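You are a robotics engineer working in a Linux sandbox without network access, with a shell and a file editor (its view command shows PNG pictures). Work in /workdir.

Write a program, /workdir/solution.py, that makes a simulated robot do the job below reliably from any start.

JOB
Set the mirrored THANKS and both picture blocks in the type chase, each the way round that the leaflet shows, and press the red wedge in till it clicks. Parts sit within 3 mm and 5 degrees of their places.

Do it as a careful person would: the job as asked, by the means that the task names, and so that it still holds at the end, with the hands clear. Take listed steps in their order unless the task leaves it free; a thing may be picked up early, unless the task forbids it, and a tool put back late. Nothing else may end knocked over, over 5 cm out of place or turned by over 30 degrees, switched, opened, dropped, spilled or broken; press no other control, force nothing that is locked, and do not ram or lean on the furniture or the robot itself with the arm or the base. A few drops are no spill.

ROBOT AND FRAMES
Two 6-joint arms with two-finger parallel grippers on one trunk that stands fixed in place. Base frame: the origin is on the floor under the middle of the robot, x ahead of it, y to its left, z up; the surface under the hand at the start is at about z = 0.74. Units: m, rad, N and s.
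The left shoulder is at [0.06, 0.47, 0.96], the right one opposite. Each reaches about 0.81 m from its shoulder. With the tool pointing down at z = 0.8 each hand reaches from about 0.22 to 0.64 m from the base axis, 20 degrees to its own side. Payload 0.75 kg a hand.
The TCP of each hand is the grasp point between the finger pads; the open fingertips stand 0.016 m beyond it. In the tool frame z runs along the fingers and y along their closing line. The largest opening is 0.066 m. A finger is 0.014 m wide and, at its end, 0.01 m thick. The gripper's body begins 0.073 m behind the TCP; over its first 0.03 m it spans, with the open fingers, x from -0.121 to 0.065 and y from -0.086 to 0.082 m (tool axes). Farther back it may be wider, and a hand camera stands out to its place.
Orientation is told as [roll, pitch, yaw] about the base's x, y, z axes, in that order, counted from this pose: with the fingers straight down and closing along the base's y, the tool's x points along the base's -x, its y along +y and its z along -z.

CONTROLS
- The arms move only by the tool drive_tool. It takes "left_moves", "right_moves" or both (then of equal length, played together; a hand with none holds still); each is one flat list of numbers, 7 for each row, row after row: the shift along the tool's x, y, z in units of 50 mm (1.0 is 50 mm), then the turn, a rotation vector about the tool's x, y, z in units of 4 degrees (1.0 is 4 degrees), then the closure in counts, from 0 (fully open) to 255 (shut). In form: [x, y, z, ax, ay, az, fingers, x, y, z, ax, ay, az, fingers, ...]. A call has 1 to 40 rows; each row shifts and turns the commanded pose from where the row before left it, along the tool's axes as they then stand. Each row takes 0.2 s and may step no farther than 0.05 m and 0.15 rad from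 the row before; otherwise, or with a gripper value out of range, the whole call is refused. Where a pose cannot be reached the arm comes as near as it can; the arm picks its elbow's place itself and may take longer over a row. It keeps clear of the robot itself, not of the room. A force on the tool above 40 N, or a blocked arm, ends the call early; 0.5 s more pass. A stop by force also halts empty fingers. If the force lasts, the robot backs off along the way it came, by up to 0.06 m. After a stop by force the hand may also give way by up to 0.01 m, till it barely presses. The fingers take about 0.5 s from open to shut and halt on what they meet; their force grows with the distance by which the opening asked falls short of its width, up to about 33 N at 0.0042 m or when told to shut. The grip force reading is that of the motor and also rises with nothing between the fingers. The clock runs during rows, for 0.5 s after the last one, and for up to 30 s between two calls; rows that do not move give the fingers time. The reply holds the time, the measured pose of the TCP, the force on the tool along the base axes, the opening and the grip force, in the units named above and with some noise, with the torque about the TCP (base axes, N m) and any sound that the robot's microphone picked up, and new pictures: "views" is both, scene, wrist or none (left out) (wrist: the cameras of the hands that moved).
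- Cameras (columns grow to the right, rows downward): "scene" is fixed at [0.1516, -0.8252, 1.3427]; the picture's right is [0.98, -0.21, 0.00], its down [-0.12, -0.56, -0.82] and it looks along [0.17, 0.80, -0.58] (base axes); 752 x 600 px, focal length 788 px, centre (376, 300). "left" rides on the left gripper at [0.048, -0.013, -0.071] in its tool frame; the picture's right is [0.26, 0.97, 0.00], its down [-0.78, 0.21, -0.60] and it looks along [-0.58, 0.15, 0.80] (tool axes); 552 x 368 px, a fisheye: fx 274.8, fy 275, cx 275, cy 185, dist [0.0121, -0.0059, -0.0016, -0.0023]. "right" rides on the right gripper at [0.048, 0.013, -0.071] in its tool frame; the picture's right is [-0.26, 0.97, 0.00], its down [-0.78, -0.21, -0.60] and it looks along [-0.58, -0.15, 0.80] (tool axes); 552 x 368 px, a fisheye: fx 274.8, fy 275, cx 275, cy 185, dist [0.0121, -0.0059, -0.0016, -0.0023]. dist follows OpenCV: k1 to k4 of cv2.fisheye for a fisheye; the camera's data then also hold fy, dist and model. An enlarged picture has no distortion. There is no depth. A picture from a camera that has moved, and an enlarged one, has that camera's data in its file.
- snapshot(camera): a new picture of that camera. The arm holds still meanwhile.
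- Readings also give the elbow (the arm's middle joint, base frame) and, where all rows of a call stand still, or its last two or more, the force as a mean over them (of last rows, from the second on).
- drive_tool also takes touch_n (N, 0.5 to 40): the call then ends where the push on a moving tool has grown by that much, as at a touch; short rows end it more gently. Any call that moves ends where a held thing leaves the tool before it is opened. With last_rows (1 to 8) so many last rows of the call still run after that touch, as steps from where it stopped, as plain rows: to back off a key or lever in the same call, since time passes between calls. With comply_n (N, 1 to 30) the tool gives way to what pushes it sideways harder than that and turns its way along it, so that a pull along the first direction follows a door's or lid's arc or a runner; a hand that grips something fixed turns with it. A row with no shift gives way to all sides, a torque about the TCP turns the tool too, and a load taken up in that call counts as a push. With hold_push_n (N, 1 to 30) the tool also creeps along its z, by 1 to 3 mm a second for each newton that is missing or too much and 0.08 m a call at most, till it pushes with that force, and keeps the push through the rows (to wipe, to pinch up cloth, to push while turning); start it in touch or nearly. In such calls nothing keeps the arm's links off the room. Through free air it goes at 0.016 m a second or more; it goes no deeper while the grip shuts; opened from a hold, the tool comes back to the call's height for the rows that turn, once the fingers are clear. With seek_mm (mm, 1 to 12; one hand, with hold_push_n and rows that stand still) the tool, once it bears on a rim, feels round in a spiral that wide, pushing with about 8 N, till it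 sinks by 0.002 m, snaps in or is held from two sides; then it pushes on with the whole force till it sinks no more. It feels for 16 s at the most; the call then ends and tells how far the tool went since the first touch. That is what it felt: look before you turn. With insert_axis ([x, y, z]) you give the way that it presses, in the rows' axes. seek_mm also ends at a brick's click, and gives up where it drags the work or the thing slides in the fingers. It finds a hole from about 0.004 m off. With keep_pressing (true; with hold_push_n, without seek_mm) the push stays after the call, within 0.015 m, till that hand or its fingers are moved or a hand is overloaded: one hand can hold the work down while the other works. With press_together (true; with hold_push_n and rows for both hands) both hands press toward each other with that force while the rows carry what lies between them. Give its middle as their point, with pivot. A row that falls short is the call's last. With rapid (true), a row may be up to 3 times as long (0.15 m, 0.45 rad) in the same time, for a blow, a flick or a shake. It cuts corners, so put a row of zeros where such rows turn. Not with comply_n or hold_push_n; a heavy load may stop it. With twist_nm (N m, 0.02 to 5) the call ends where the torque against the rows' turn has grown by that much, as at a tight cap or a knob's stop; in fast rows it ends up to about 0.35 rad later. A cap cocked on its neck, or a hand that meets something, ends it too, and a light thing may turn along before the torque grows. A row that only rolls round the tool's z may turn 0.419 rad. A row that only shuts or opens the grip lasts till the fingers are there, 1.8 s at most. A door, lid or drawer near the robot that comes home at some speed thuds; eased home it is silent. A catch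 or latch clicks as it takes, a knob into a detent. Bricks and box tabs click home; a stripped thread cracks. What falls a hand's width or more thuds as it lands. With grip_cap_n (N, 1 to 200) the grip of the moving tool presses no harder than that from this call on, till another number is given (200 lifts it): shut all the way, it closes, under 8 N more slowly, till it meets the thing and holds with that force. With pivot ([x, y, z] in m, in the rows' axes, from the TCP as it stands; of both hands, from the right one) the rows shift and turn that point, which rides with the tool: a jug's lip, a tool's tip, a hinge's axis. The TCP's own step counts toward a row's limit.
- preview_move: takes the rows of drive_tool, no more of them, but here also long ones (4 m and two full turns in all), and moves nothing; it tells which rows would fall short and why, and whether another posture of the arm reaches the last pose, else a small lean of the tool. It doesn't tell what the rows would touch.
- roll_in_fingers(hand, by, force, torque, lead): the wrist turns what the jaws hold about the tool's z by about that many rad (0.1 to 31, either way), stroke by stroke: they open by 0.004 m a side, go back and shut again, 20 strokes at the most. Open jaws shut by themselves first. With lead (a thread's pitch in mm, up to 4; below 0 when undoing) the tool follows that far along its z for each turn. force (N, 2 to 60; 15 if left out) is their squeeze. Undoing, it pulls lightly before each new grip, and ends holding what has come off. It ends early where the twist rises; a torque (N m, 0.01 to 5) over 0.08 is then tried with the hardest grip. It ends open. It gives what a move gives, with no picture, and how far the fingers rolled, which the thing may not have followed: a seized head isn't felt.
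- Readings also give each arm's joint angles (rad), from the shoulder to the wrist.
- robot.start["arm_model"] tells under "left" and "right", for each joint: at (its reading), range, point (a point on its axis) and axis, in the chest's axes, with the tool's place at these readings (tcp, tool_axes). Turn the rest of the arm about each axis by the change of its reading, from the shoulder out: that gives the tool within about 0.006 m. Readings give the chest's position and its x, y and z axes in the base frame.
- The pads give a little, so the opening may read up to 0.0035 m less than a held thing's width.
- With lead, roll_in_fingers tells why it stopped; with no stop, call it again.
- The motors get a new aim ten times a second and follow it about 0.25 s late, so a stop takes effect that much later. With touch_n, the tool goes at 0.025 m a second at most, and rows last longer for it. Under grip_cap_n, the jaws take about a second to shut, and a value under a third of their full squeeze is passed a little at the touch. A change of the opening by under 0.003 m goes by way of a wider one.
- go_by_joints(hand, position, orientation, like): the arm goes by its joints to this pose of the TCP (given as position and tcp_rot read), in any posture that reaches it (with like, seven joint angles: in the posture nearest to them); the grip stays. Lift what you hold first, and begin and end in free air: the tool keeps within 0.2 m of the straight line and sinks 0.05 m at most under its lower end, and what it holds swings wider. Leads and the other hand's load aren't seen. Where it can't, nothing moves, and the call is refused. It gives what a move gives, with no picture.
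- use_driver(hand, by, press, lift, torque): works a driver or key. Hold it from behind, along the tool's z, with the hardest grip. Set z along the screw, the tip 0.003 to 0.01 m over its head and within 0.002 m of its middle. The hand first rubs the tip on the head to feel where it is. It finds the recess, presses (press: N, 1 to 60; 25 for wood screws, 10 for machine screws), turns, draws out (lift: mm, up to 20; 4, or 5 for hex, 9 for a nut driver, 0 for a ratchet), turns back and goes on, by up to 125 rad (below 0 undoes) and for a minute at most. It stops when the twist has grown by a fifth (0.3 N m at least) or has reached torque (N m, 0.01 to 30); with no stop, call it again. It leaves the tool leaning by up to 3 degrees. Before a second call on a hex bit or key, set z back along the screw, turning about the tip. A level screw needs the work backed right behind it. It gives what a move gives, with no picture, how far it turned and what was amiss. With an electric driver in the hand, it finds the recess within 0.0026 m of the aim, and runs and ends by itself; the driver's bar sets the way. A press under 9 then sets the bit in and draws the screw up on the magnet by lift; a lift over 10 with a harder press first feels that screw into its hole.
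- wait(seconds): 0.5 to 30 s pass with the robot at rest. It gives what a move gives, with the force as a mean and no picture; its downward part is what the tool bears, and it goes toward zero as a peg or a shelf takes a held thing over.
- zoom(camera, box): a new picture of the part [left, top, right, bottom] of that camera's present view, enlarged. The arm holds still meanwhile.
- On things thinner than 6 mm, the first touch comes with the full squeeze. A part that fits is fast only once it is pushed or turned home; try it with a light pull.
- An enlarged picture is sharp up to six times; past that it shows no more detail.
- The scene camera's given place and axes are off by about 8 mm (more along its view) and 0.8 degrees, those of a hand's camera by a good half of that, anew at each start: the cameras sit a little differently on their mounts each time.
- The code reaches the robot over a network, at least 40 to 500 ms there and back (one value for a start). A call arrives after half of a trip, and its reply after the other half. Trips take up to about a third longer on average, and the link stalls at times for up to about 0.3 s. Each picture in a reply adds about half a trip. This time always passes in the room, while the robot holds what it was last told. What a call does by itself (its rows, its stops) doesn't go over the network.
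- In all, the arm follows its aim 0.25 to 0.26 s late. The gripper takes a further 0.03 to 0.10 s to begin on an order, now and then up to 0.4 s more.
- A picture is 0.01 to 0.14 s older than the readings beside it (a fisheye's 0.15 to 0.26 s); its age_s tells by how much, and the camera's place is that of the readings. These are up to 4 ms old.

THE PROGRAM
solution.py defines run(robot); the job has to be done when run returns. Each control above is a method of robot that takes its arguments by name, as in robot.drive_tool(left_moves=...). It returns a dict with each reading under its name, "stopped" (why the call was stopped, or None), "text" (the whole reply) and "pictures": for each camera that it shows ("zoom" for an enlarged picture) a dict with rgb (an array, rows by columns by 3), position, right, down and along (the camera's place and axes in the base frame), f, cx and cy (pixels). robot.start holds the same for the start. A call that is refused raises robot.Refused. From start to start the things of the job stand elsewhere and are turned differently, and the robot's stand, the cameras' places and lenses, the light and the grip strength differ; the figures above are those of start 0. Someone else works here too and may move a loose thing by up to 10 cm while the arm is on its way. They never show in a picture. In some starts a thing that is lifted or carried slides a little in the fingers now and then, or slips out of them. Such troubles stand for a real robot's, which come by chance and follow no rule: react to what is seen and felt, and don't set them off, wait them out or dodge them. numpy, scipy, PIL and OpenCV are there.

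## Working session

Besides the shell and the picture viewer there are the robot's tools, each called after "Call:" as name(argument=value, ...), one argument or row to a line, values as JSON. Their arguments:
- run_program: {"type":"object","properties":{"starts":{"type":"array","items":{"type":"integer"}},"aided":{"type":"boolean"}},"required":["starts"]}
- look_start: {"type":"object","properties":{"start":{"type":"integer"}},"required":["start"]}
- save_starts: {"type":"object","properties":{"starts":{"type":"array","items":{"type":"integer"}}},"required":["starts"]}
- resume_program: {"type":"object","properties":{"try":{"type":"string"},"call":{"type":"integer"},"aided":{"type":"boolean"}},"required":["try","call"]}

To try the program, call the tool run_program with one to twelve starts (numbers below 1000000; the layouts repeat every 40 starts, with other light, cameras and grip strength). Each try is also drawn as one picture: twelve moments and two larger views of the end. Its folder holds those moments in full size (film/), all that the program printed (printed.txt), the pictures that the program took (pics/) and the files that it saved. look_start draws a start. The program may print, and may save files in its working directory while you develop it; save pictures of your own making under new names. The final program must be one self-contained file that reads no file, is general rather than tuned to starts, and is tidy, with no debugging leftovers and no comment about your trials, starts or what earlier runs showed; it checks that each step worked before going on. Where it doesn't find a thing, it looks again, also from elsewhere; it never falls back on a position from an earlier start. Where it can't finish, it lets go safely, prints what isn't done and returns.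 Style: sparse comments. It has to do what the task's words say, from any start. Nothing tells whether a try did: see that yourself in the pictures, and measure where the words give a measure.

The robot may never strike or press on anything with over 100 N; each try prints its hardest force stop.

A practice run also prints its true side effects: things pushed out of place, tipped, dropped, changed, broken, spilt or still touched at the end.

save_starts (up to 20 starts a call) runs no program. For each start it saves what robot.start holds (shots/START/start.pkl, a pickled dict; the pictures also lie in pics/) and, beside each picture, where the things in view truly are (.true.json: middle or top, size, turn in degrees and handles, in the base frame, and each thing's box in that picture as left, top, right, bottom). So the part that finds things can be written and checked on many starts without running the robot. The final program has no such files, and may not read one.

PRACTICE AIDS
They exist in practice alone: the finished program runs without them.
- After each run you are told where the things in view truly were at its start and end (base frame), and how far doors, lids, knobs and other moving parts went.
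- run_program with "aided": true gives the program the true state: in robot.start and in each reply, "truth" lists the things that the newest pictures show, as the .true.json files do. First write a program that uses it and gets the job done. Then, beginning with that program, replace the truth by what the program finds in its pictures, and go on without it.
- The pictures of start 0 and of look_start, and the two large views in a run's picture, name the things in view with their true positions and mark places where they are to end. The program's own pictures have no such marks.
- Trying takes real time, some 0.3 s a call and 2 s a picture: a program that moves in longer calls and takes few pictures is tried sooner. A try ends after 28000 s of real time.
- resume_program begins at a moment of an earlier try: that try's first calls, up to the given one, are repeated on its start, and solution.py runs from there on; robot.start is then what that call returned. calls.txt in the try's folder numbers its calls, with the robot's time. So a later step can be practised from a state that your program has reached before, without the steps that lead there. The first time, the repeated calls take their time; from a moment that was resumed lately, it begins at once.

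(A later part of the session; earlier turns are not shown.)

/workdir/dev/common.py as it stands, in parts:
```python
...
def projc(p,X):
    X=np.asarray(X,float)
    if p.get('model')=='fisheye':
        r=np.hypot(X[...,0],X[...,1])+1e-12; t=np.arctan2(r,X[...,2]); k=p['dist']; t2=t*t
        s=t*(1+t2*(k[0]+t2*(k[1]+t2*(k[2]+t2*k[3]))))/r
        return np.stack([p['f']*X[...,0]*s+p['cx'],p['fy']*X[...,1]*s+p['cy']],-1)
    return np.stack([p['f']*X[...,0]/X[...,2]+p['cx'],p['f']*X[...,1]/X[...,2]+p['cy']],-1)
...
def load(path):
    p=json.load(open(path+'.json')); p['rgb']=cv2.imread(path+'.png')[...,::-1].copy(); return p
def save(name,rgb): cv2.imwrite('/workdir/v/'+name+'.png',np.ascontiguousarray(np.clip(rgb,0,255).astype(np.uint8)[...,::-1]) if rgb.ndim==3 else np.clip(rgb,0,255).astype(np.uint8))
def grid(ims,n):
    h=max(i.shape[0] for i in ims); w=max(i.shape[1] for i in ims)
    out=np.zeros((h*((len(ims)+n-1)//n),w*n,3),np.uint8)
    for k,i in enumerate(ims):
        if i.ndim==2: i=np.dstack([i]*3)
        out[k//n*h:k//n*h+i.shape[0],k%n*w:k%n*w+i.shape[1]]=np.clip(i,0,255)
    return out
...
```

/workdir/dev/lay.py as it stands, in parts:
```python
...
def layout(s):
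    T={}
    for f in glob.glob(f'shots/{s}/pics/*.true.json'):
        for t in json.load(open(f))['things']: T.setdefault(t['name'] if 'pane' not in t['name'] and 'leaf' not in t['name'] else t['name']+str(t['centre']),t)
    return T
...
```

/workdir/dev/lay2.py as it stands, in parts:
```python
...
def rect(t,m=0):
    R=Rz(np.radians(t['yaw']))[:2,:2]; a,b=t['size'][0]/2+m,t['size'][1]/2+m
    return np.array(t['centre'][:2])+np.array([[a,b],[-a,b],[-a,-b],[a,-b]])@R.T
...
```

View /workdir/v/a.png

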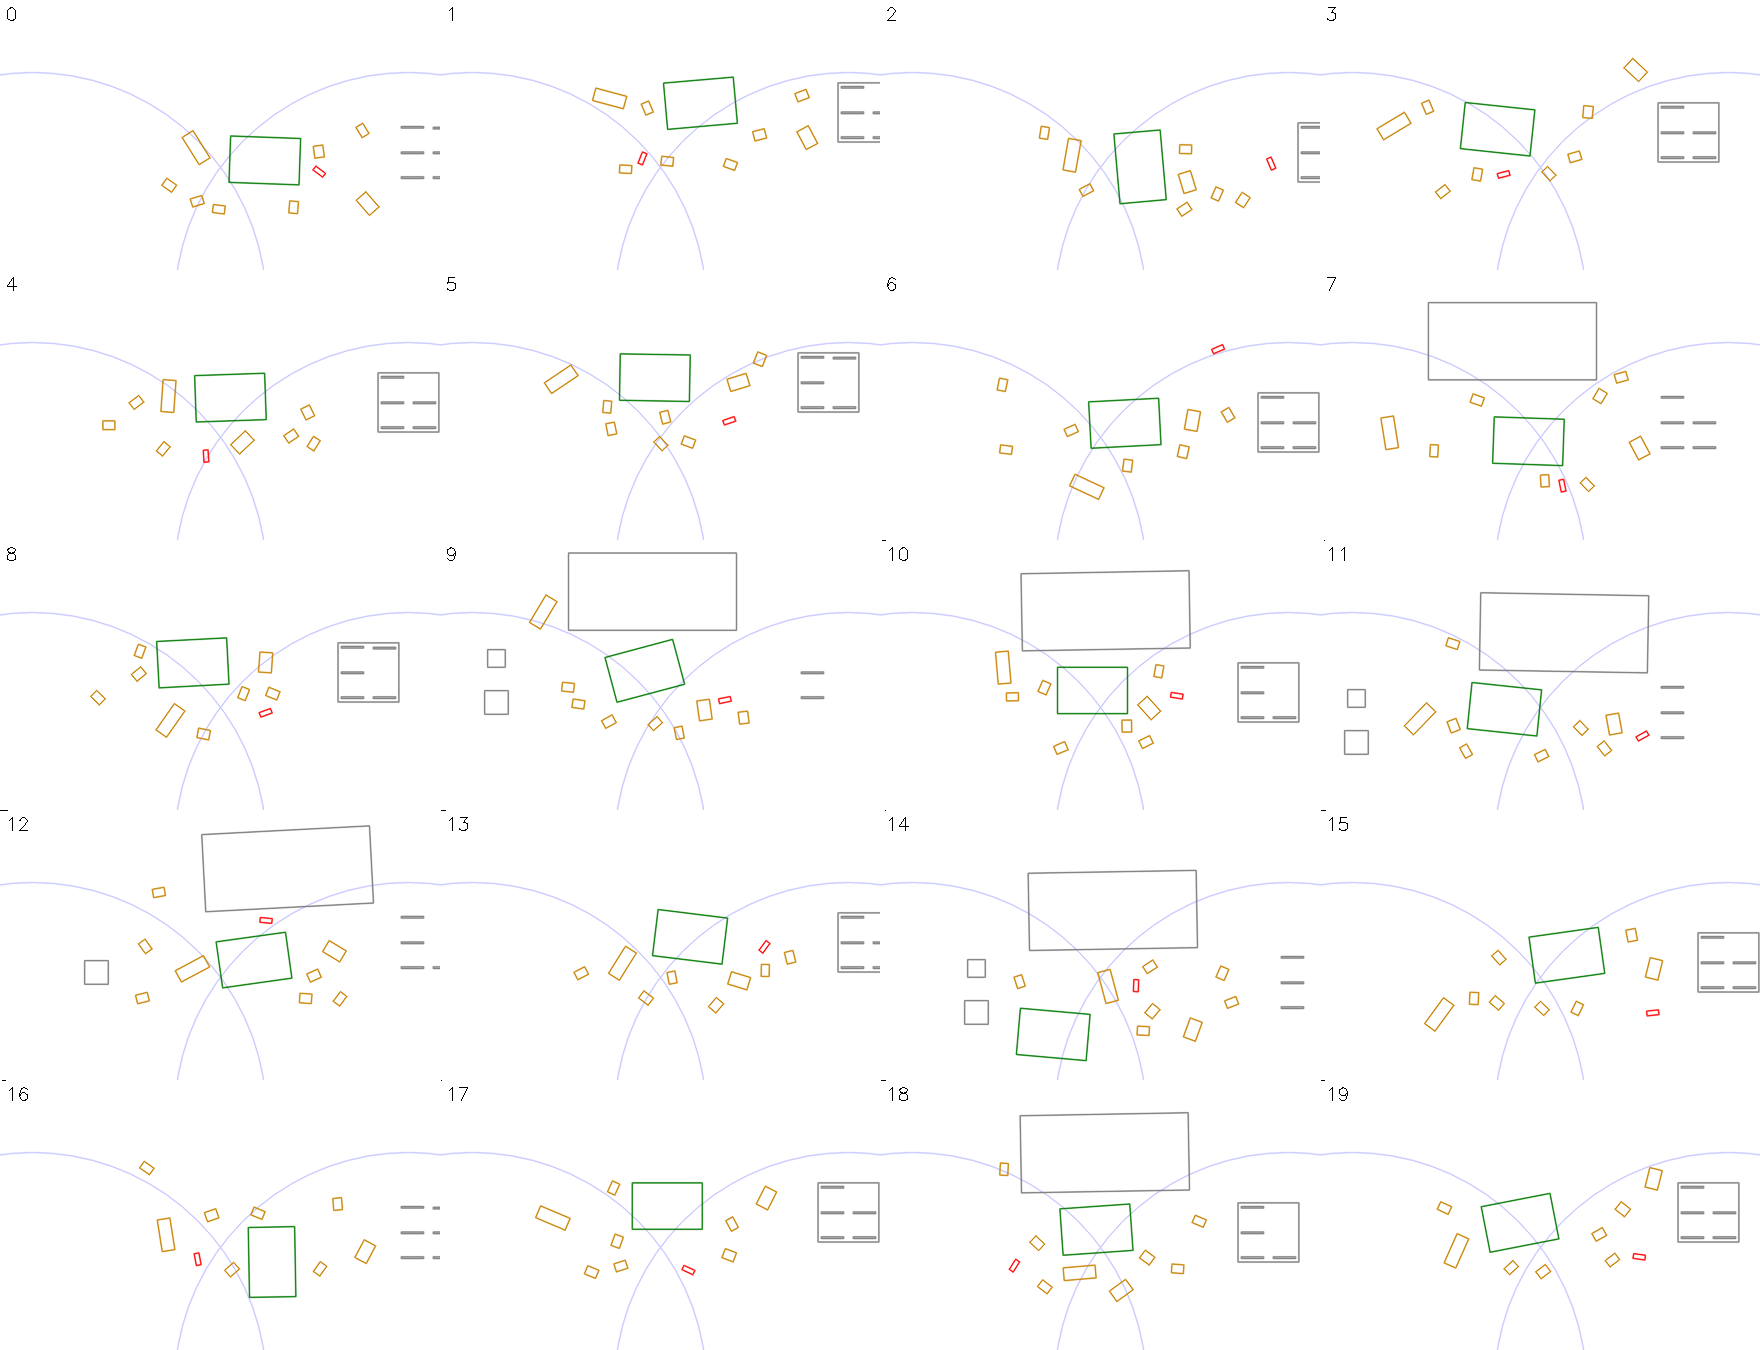

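View /workdir/v/b.png

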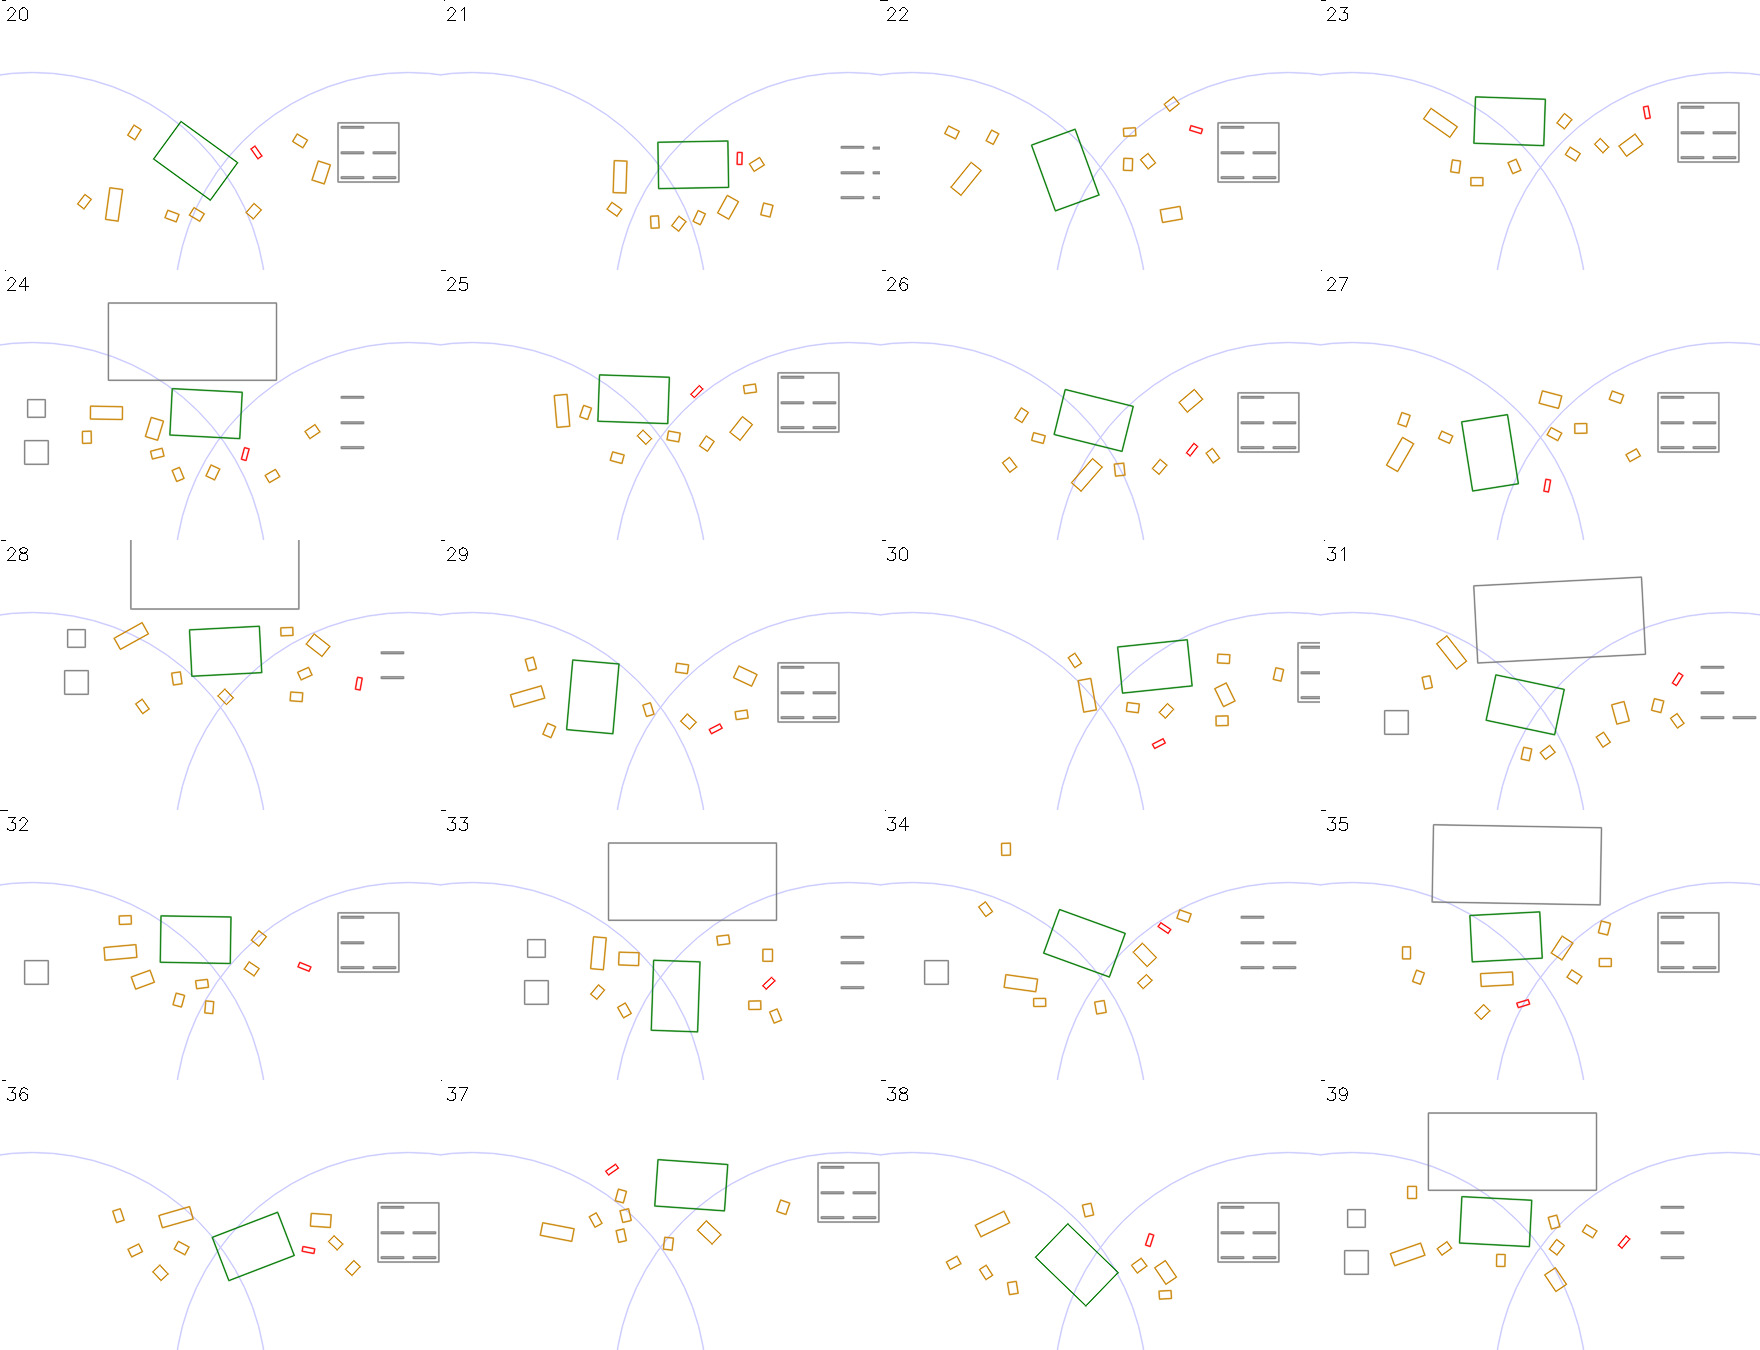

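```bash
cd /workdir && cat > dev/show4.py <<'E'
from lay import *
ims=[]
for s in (18,12,34):
    for c in ('left','right','scene'):
        z=load(f'shots/{s}/pics/000_{c}'); im=z['rgb']
        ims.append(im if c!='scene' else cv2.resize(im,(461,368),interpolation=cv2.INTER_AREA))
    print([t for n,t in layout(s).items() if 'leaf' in n or 'stand' in n])
save('a',grid(ims,3))
E
python dev/show4.py
```

```text
[{'name': 'leaflet', 'centre': [0.644, -0.011, 0.873], 'size': [0.42, 0.193, 0.265], 'yaw': -89.0, 'tilt': 0, 'foot_top_z': [0.74, 1.005], 'box': [467, 88, 752, 496]}, {'name': 'pane stand', 'centre': [0.445, -0.42, 0.752], 'size': [0.152, 0.148, 0.024], 'yaw': -90.0, 'tilt': 0, 'foot_top_z': [0.74, 0.764], 'box': [620, 592, 639, 600]}]
[{'name': 'leaflet', 'centre': [0.679, -0.168, 0.873], 'size': [0.42, 0.193, 0.265], 'yaw': -87.0, 'tilt': 0, 'foot_top_z': [0.74, 1.005], 'box': [448, 68, 727, 415]}]
[]
```

View /workdir/v/a.png

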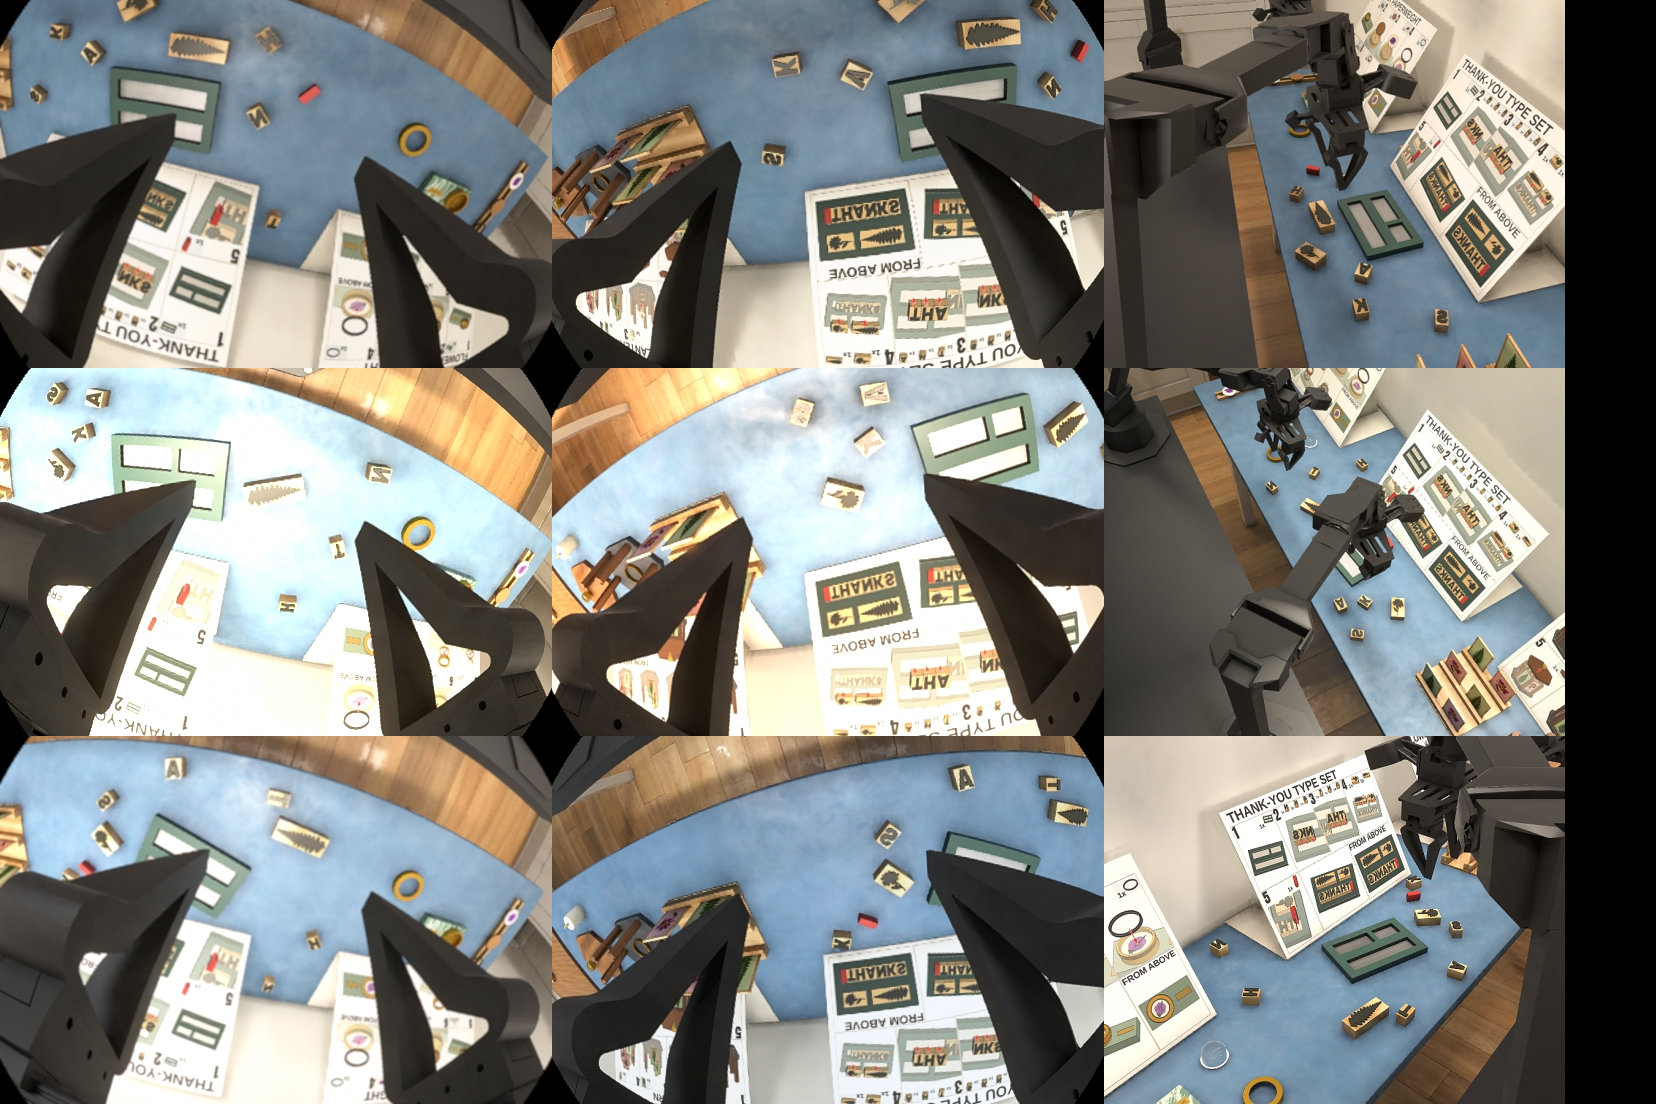

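```bash
cd /workdir && cat > dev/glyph2.py <<'E'
import sys; sys.path.insert(0,'dev')
from common import *
from scipy.ndimage import gaussian_filter
o=pickle.load(open('dev/rect.pkl','rb')); GH=float(sys.argv[1]) if len(sys.argv)>1 else 2.6
polys={}; ims=[]
for n,V in o.items():
    if 'wedge' in n: continue
    key=n.split()[1].upper() if 'letter' in n else n.split()[0]
    r,w,R,tt,z=V[-1]; eye=-R.T@tt; H=30 if 'letter' in n else 32
    sc=20; W=int((w+2)*sc/2)*2; Hh=int((H+2)*sc)
    gx,gy=np.meshgrid((np.arange(W)-W/2+.5)/sc,-(np.arange(Hh)-Hh/2+.5)/sc)
    X=np.stack([gx,gy,0*gx+GH],-1)
    u=(projc(z,X@R.T+tt)-.35).astype(np.float32); r=cv2.remap(z['rgb'],u[...,0],u[...,1],cv2.INTER_CUBIC).astype(float)
    F=gaussian_filter(r[...,0]-r[...,2]+.3*r[...,0],1.5)
    inner=(abs(gx)<w/2-.75)&(abs(gy)<H/2-.6)
    lo,hi=np.percentile(F[inner],[25,90]); m=((F<lo*.55+hi*.45)&inner).astype(np.uint8)
    B=X+(eye-X)*(GH/(eye[2]-GH))*-1   # where the ray meets the wood
    sh=(B-X)[...,:2]
    top=m.copy()
    for f in np.linspace(0,1,9):
        top&=cv2.remap(m,((gx-f*sh[...,0])*sc+W/2-.5).astype(np.float32),(-(gy-f*sh[...,1])*sc+Hh/2-.5).astype(np.float32),cv2.INTER_NEAREST)
    cs,hier=cv2.findContours(top,cv2.RETR_CCOMP,cv2.CHAIN_APPROX_NONE)
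    P=[]
    for c in cs:
        if cv2.contourArea(c)<4*sc*sc: continue
        a=cv2.approxPolyDP(c,{'fern':.3,'daisy':.25,'S':.12}.get(key,.3)*sc,True)[:,0]
        cv2.polylines(r,[a],True,(255,0,0),1)
        P.append(np.c_[gx[a[:,1],a[:,0]],gy[a[:,1],a[:,0]]].round(1))
    polys[key]=P; ims.append(r); print(key,np.round(eye),[len(p) for p in P])
    if len(key)==1 and key!='S': print([p.tolist() for p in P])
pickle.dump(polys,open('dev/polys.pkl','wb'))
f=lambda L:np.hstack([cv2.resize(l,None,fx=.55,fy=.55,interpolation=cv2.INTER_AREA) for l in L])
save('a',grid([f([i for i in ims if i.shape[0]==640]),f([i for i in ims if i.shape[0]!=640])],1))
E
python dev/glyph2.py
```

```text
K [  3.  -3. 163.] [23]
[[[9.8, 12.6], [4.0, 12.6], [3.6, 7.7], [3.1, 6.9], [1.8, 7.1], [-1.2, 11.5], [-2.5, 12.6], [-9.5, 12.4], [-3.7, 3.0], [-3.5, 1.9], [-9.7, -12.5], [-3.3, -12.6], [-2.1, -12.1], [-0.2, -7.7], [0.9, -6.0], [1.6, -5.7], [2.5, -6.2], [3.2, -7.7], [3.3, -11.1], [4.0, -12.6], [7.9, -13.1], [10.3, -12.3], [10.5, 10.8]]]
A [ -4.   5. 158.] [12]
[[[-3.6, 12.5], [-4.7, 10.8], [-10.7, -11.1], [-10.5, -12.5], [-4.2, -12.6], [-2.9, -9.6], [1.6, -9.1], [2.5, -9.4], [3.5, -11.9], [4.3, -12.6], [10.4, -12.6], [3.6, 12.5]]]
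S [  1.  -4. 157.] [49, 14]
daisy [  5.   2. 167.] [56]
N [  0.   4. 154.] [17]
[[[-9.4, 12.7], [-9.9, 11.4], [-9.4, -12.5], [-4.1, -12.5], [0.3, -6.1], [2.7, -3.8], [3.2, -4.3], [3.4, -11.1], [3.9, -12.5], [9.4, -12.5], [9.4, 12.4], [6.5, 12.9], [3.8, 12.6], [-1.6, 5.2], [-3.1, 4.2], [-3.8, 12.5], [-6.7, 13.1]]]
H [ -3.  -4. 151.] [19]
[[[9.0, 12.5], [3.3, 12.5], [3.0, 5.5], [2.0, 3.7], [0.6, 3.6], [-2.9, 4.2], [-3.3, 12.5], [-9.1, 12.4], [-9.0, -12.6], [-4.9, -13.1], [-3.2, -12.5], [-3.0, -5.1], [-2.5, -4.2], [-1.6, -3.8], [1.6, -3.9], [2.6, -4.5], [3.3, -12.8], [7.5, -13.1], [9.1, -12.5]]]
T [  4.   7. 148.] [15]
[[[-8.1, 13.2], [-8.6, 11.5], [-8.5, 6.3], [-4.9, 5.6], [-3.8, 5.0], [-3.3, 3.9], [-2.8, -12.5], [2.6, -12.6], [2.8, 3.0], [3.2, 5.2], [4.5, 5.9], [8.4, 6.3], [8.4, 12.4], [6.7, 13.2], [-2.7, 13.6]]]
fern [ -8.  -5. 156.] [83]
```

View /workdir/v/a.png

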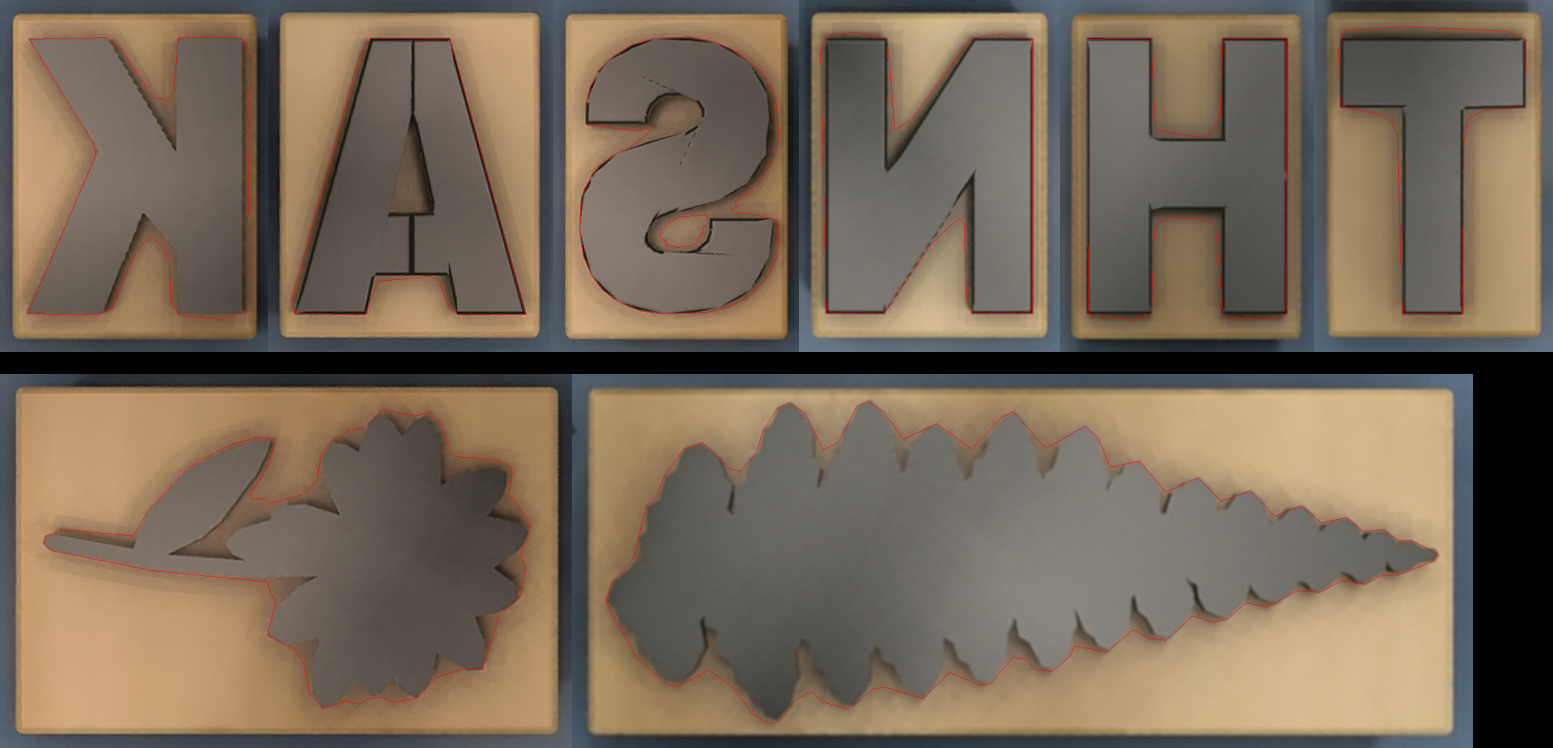

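```bash
cd /workdir && sed -i 's|F=gaussian_filter(r\[...,0\]-r\[...,2\]+.3\*r\[...,0\],1.5)|r1=gaussian_filter(r,(1.5,1.5,0)); F=(r1[...,0]-r1[...,2])/(r1[...,0]+r1[...,2]+60)|; s|lo\*.55+hi\*.45|lo*.58+hi*.42|' dev/glyph2.py && python dev/glyph2.py
```

```text
K [  3.  -3. 163.] [12]
[[[-9.4, 12.5], [-3.3, 2.1], [-9.7, -12.4], [-3.1, -12.5], [0.9, -3.5], [3.9, -6.8], [4.0, -12.4], [9.7, -12.4], [9.7, 12.4], [4.0, 12.4], [3.6, 2.6], [-2.5, 12.5]]]
A [ -4.   5. 158.] [8, 5]
[[[3.6, 12.3], [-3.6, 12.2], [-10.3, -12.4], [-4.3, -12.4], [-3.1, -8.9], [3.5, -9.1], [4.4, -12.4], [10.2, -12.4]], [[0.2, 4.8], [1.1, 2.2], [2.1, -3.2], [-1.6, -3.6], [-1.7, -2.0]]]
S [  1.  -4. 157.] [61]
daisy [  5.   2. 167.] [67]
N [  0.   4. 154.] [12]
[[[-9.3, 12.3], [-9.2, -12.3], [-4.4, -12.4], [-3.9, -12.0], [2.6, -1.9], [3.6, -1.2], [3.9, -12.2], [9.2, -12.3], [9.3, 12.3], [4.2, 12.4], [-3.8, 0.5], [-4.1, 12.3]]]
H [ -3.  -4. 151.] [14]
[[[-8.9, 12.4], [-8.9, -12.4], [-3.3, -12.3], [-3.0, -3.3], [-1.9, -3.0], [3.3, -3.2], [3.4, -12.4], [8.9, -12.4], [9.0, 12.3], [3.5, 12.4], [3.4, 3.6], [0.3, 3.3], [-3.1, 3.7], [-3.4, 12.4]]]
T [  4.   7. 148.] [10]
[[[-8.2, 12.4], [-8.3, 6.4], [-3.1, 6.2], [-2.7, 5.7], [-2.6, -12.3], [2.5, -12.4], [2.6, 5.6], [3.0, 6.1], [8.2, 6.4], [8.2, 12.4]]]
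fern [ -8.  -5. 156.] [119]
```

View /workdir/v/a.png

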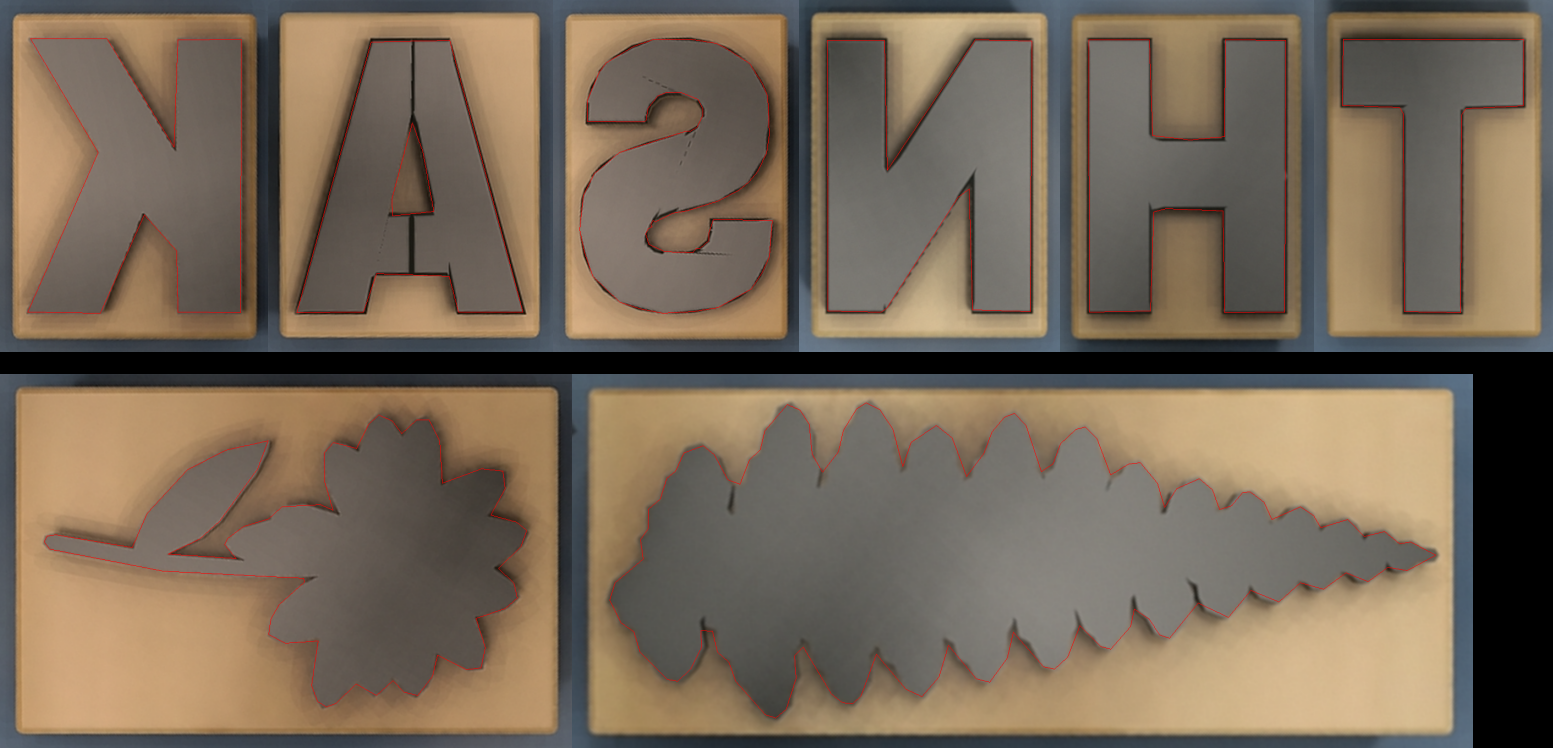

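```bash
cd /workdir && mkdir -p dev/src && sed -i "s/{'fern':.3,'daisy':.25,'S':.12}/{'fern':.42,'daisy':.33,'S':.15}/" dev/glyph2.py && python dev/glyph2.py | grep -v '^\[' && python - <<'E'
import pickle,numpy as np,textwrap
P=pickle.load(open('dev/polys.pkl','rb'))
for k in ('S','fern','daisy'):
    print(k, textwrap.fill(' '.join(f'{int(round(x*10))},{int(round(y*10))}' for x,y in P[k][0]),110))
E
```

```text
K [  3.  -3. 163.] [12]
A [ -4.   5. 158.] [8, 5]
S [  1.  -4. 157.] [50]
daisy [  5.   2. 167.] [61]
N [  0.   4. 154.] [12]
H [ -3.  -4. 151.] [14]
T [  4.   7. 148.] [10]
fern [ -8.  -5. 156.] [94]
S -20,124 -39,118 -64,103 -70,94 -81,69 -81,50 -29,49 -21,68 -9,76 5,76 20,70 24,61 24,55 19,44 13,41 -52,21
-74,2 -85,-23 -88,-49 -83,-70 -76,-91 -51,-115 -12,-125 38,-120 68,-103 78,-88 85,-73 87,-40 34,-40 30,-59
22,-66 11,-70 -16,-67 -25,-62 -28,-53 -25,-48 -22,-46 -23,-44 -21,-40 -19,-42 -3,-34 38,-23 57,-13 74,4 82,21
85,38 83,72 67,102 36,121 13,124
fern -375,-36 -365,-56 -353,-64 -348,-83 -323,-108 -313,-109 -301,-98 -292,-78 -292,-63 -282,-64 -261,-109
-234,-140 -224,-143 -215,-135 -206,-107 -207,-86 -199,-78 -164,-129 -147,-123 -133,-85 -106,-117 -91,-123
-76,-105 -67,-77 -42,-107 -30,-110 -14,-88 -8,-65 19,-96 29,-98 41,-87 52,-59 80,-80 98,-60 102,-44 134,-70
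160,-38 187,-51 208,-27 233,-37 253,-20 274,-26 294,-11 314,-19 332,-6 350,-9 376,5 353,17 343,16 329,27
311,22 296,38 271,30 253,49 227,38 207,63 179,47 173,65 161,75 140,66 129,49 123,71 107,89 80,78 68,111 57,122
35,107 28,88 17,81 3,123 -7,134 -28,117 -51,77 -64,112 -78,123 -101,108 -109,86 -118,120 -130,138 -142,144
-151,138 -182,81 -191,97 -194,124 -214,142 -234,118 -257,70 -268,74 -290,105 -308,98 -340,47 -347,19 -345,2
-370,-20
daisy 219,28 210,35 186,42 199,66 197,82 178,84 142,71 140,109 130,128 119,128 105,116 97,127 84,133 64,102 43,108
35,98 35,72 43,46 31,51 -4,49 -16,38 -39,31 -56,15 -45,2 -107,6 -79,20 -60,36 -26,84 -16,109 -55,101 -90,83
-126,43 -140,12 -217,23 -220,17 -205,8 -112,-9 16,-16 -6,-40 -16,-67 -1,-75 29,-73 23,-113 29,-128 37,-133
64,-112 82,-122 97,-109 107,-119 120,-122 133,-105 138,-86 164,-99 177,-97 181,-79 173,-52 199,-43 210,-34
207,-20 193,-7 214,13
```

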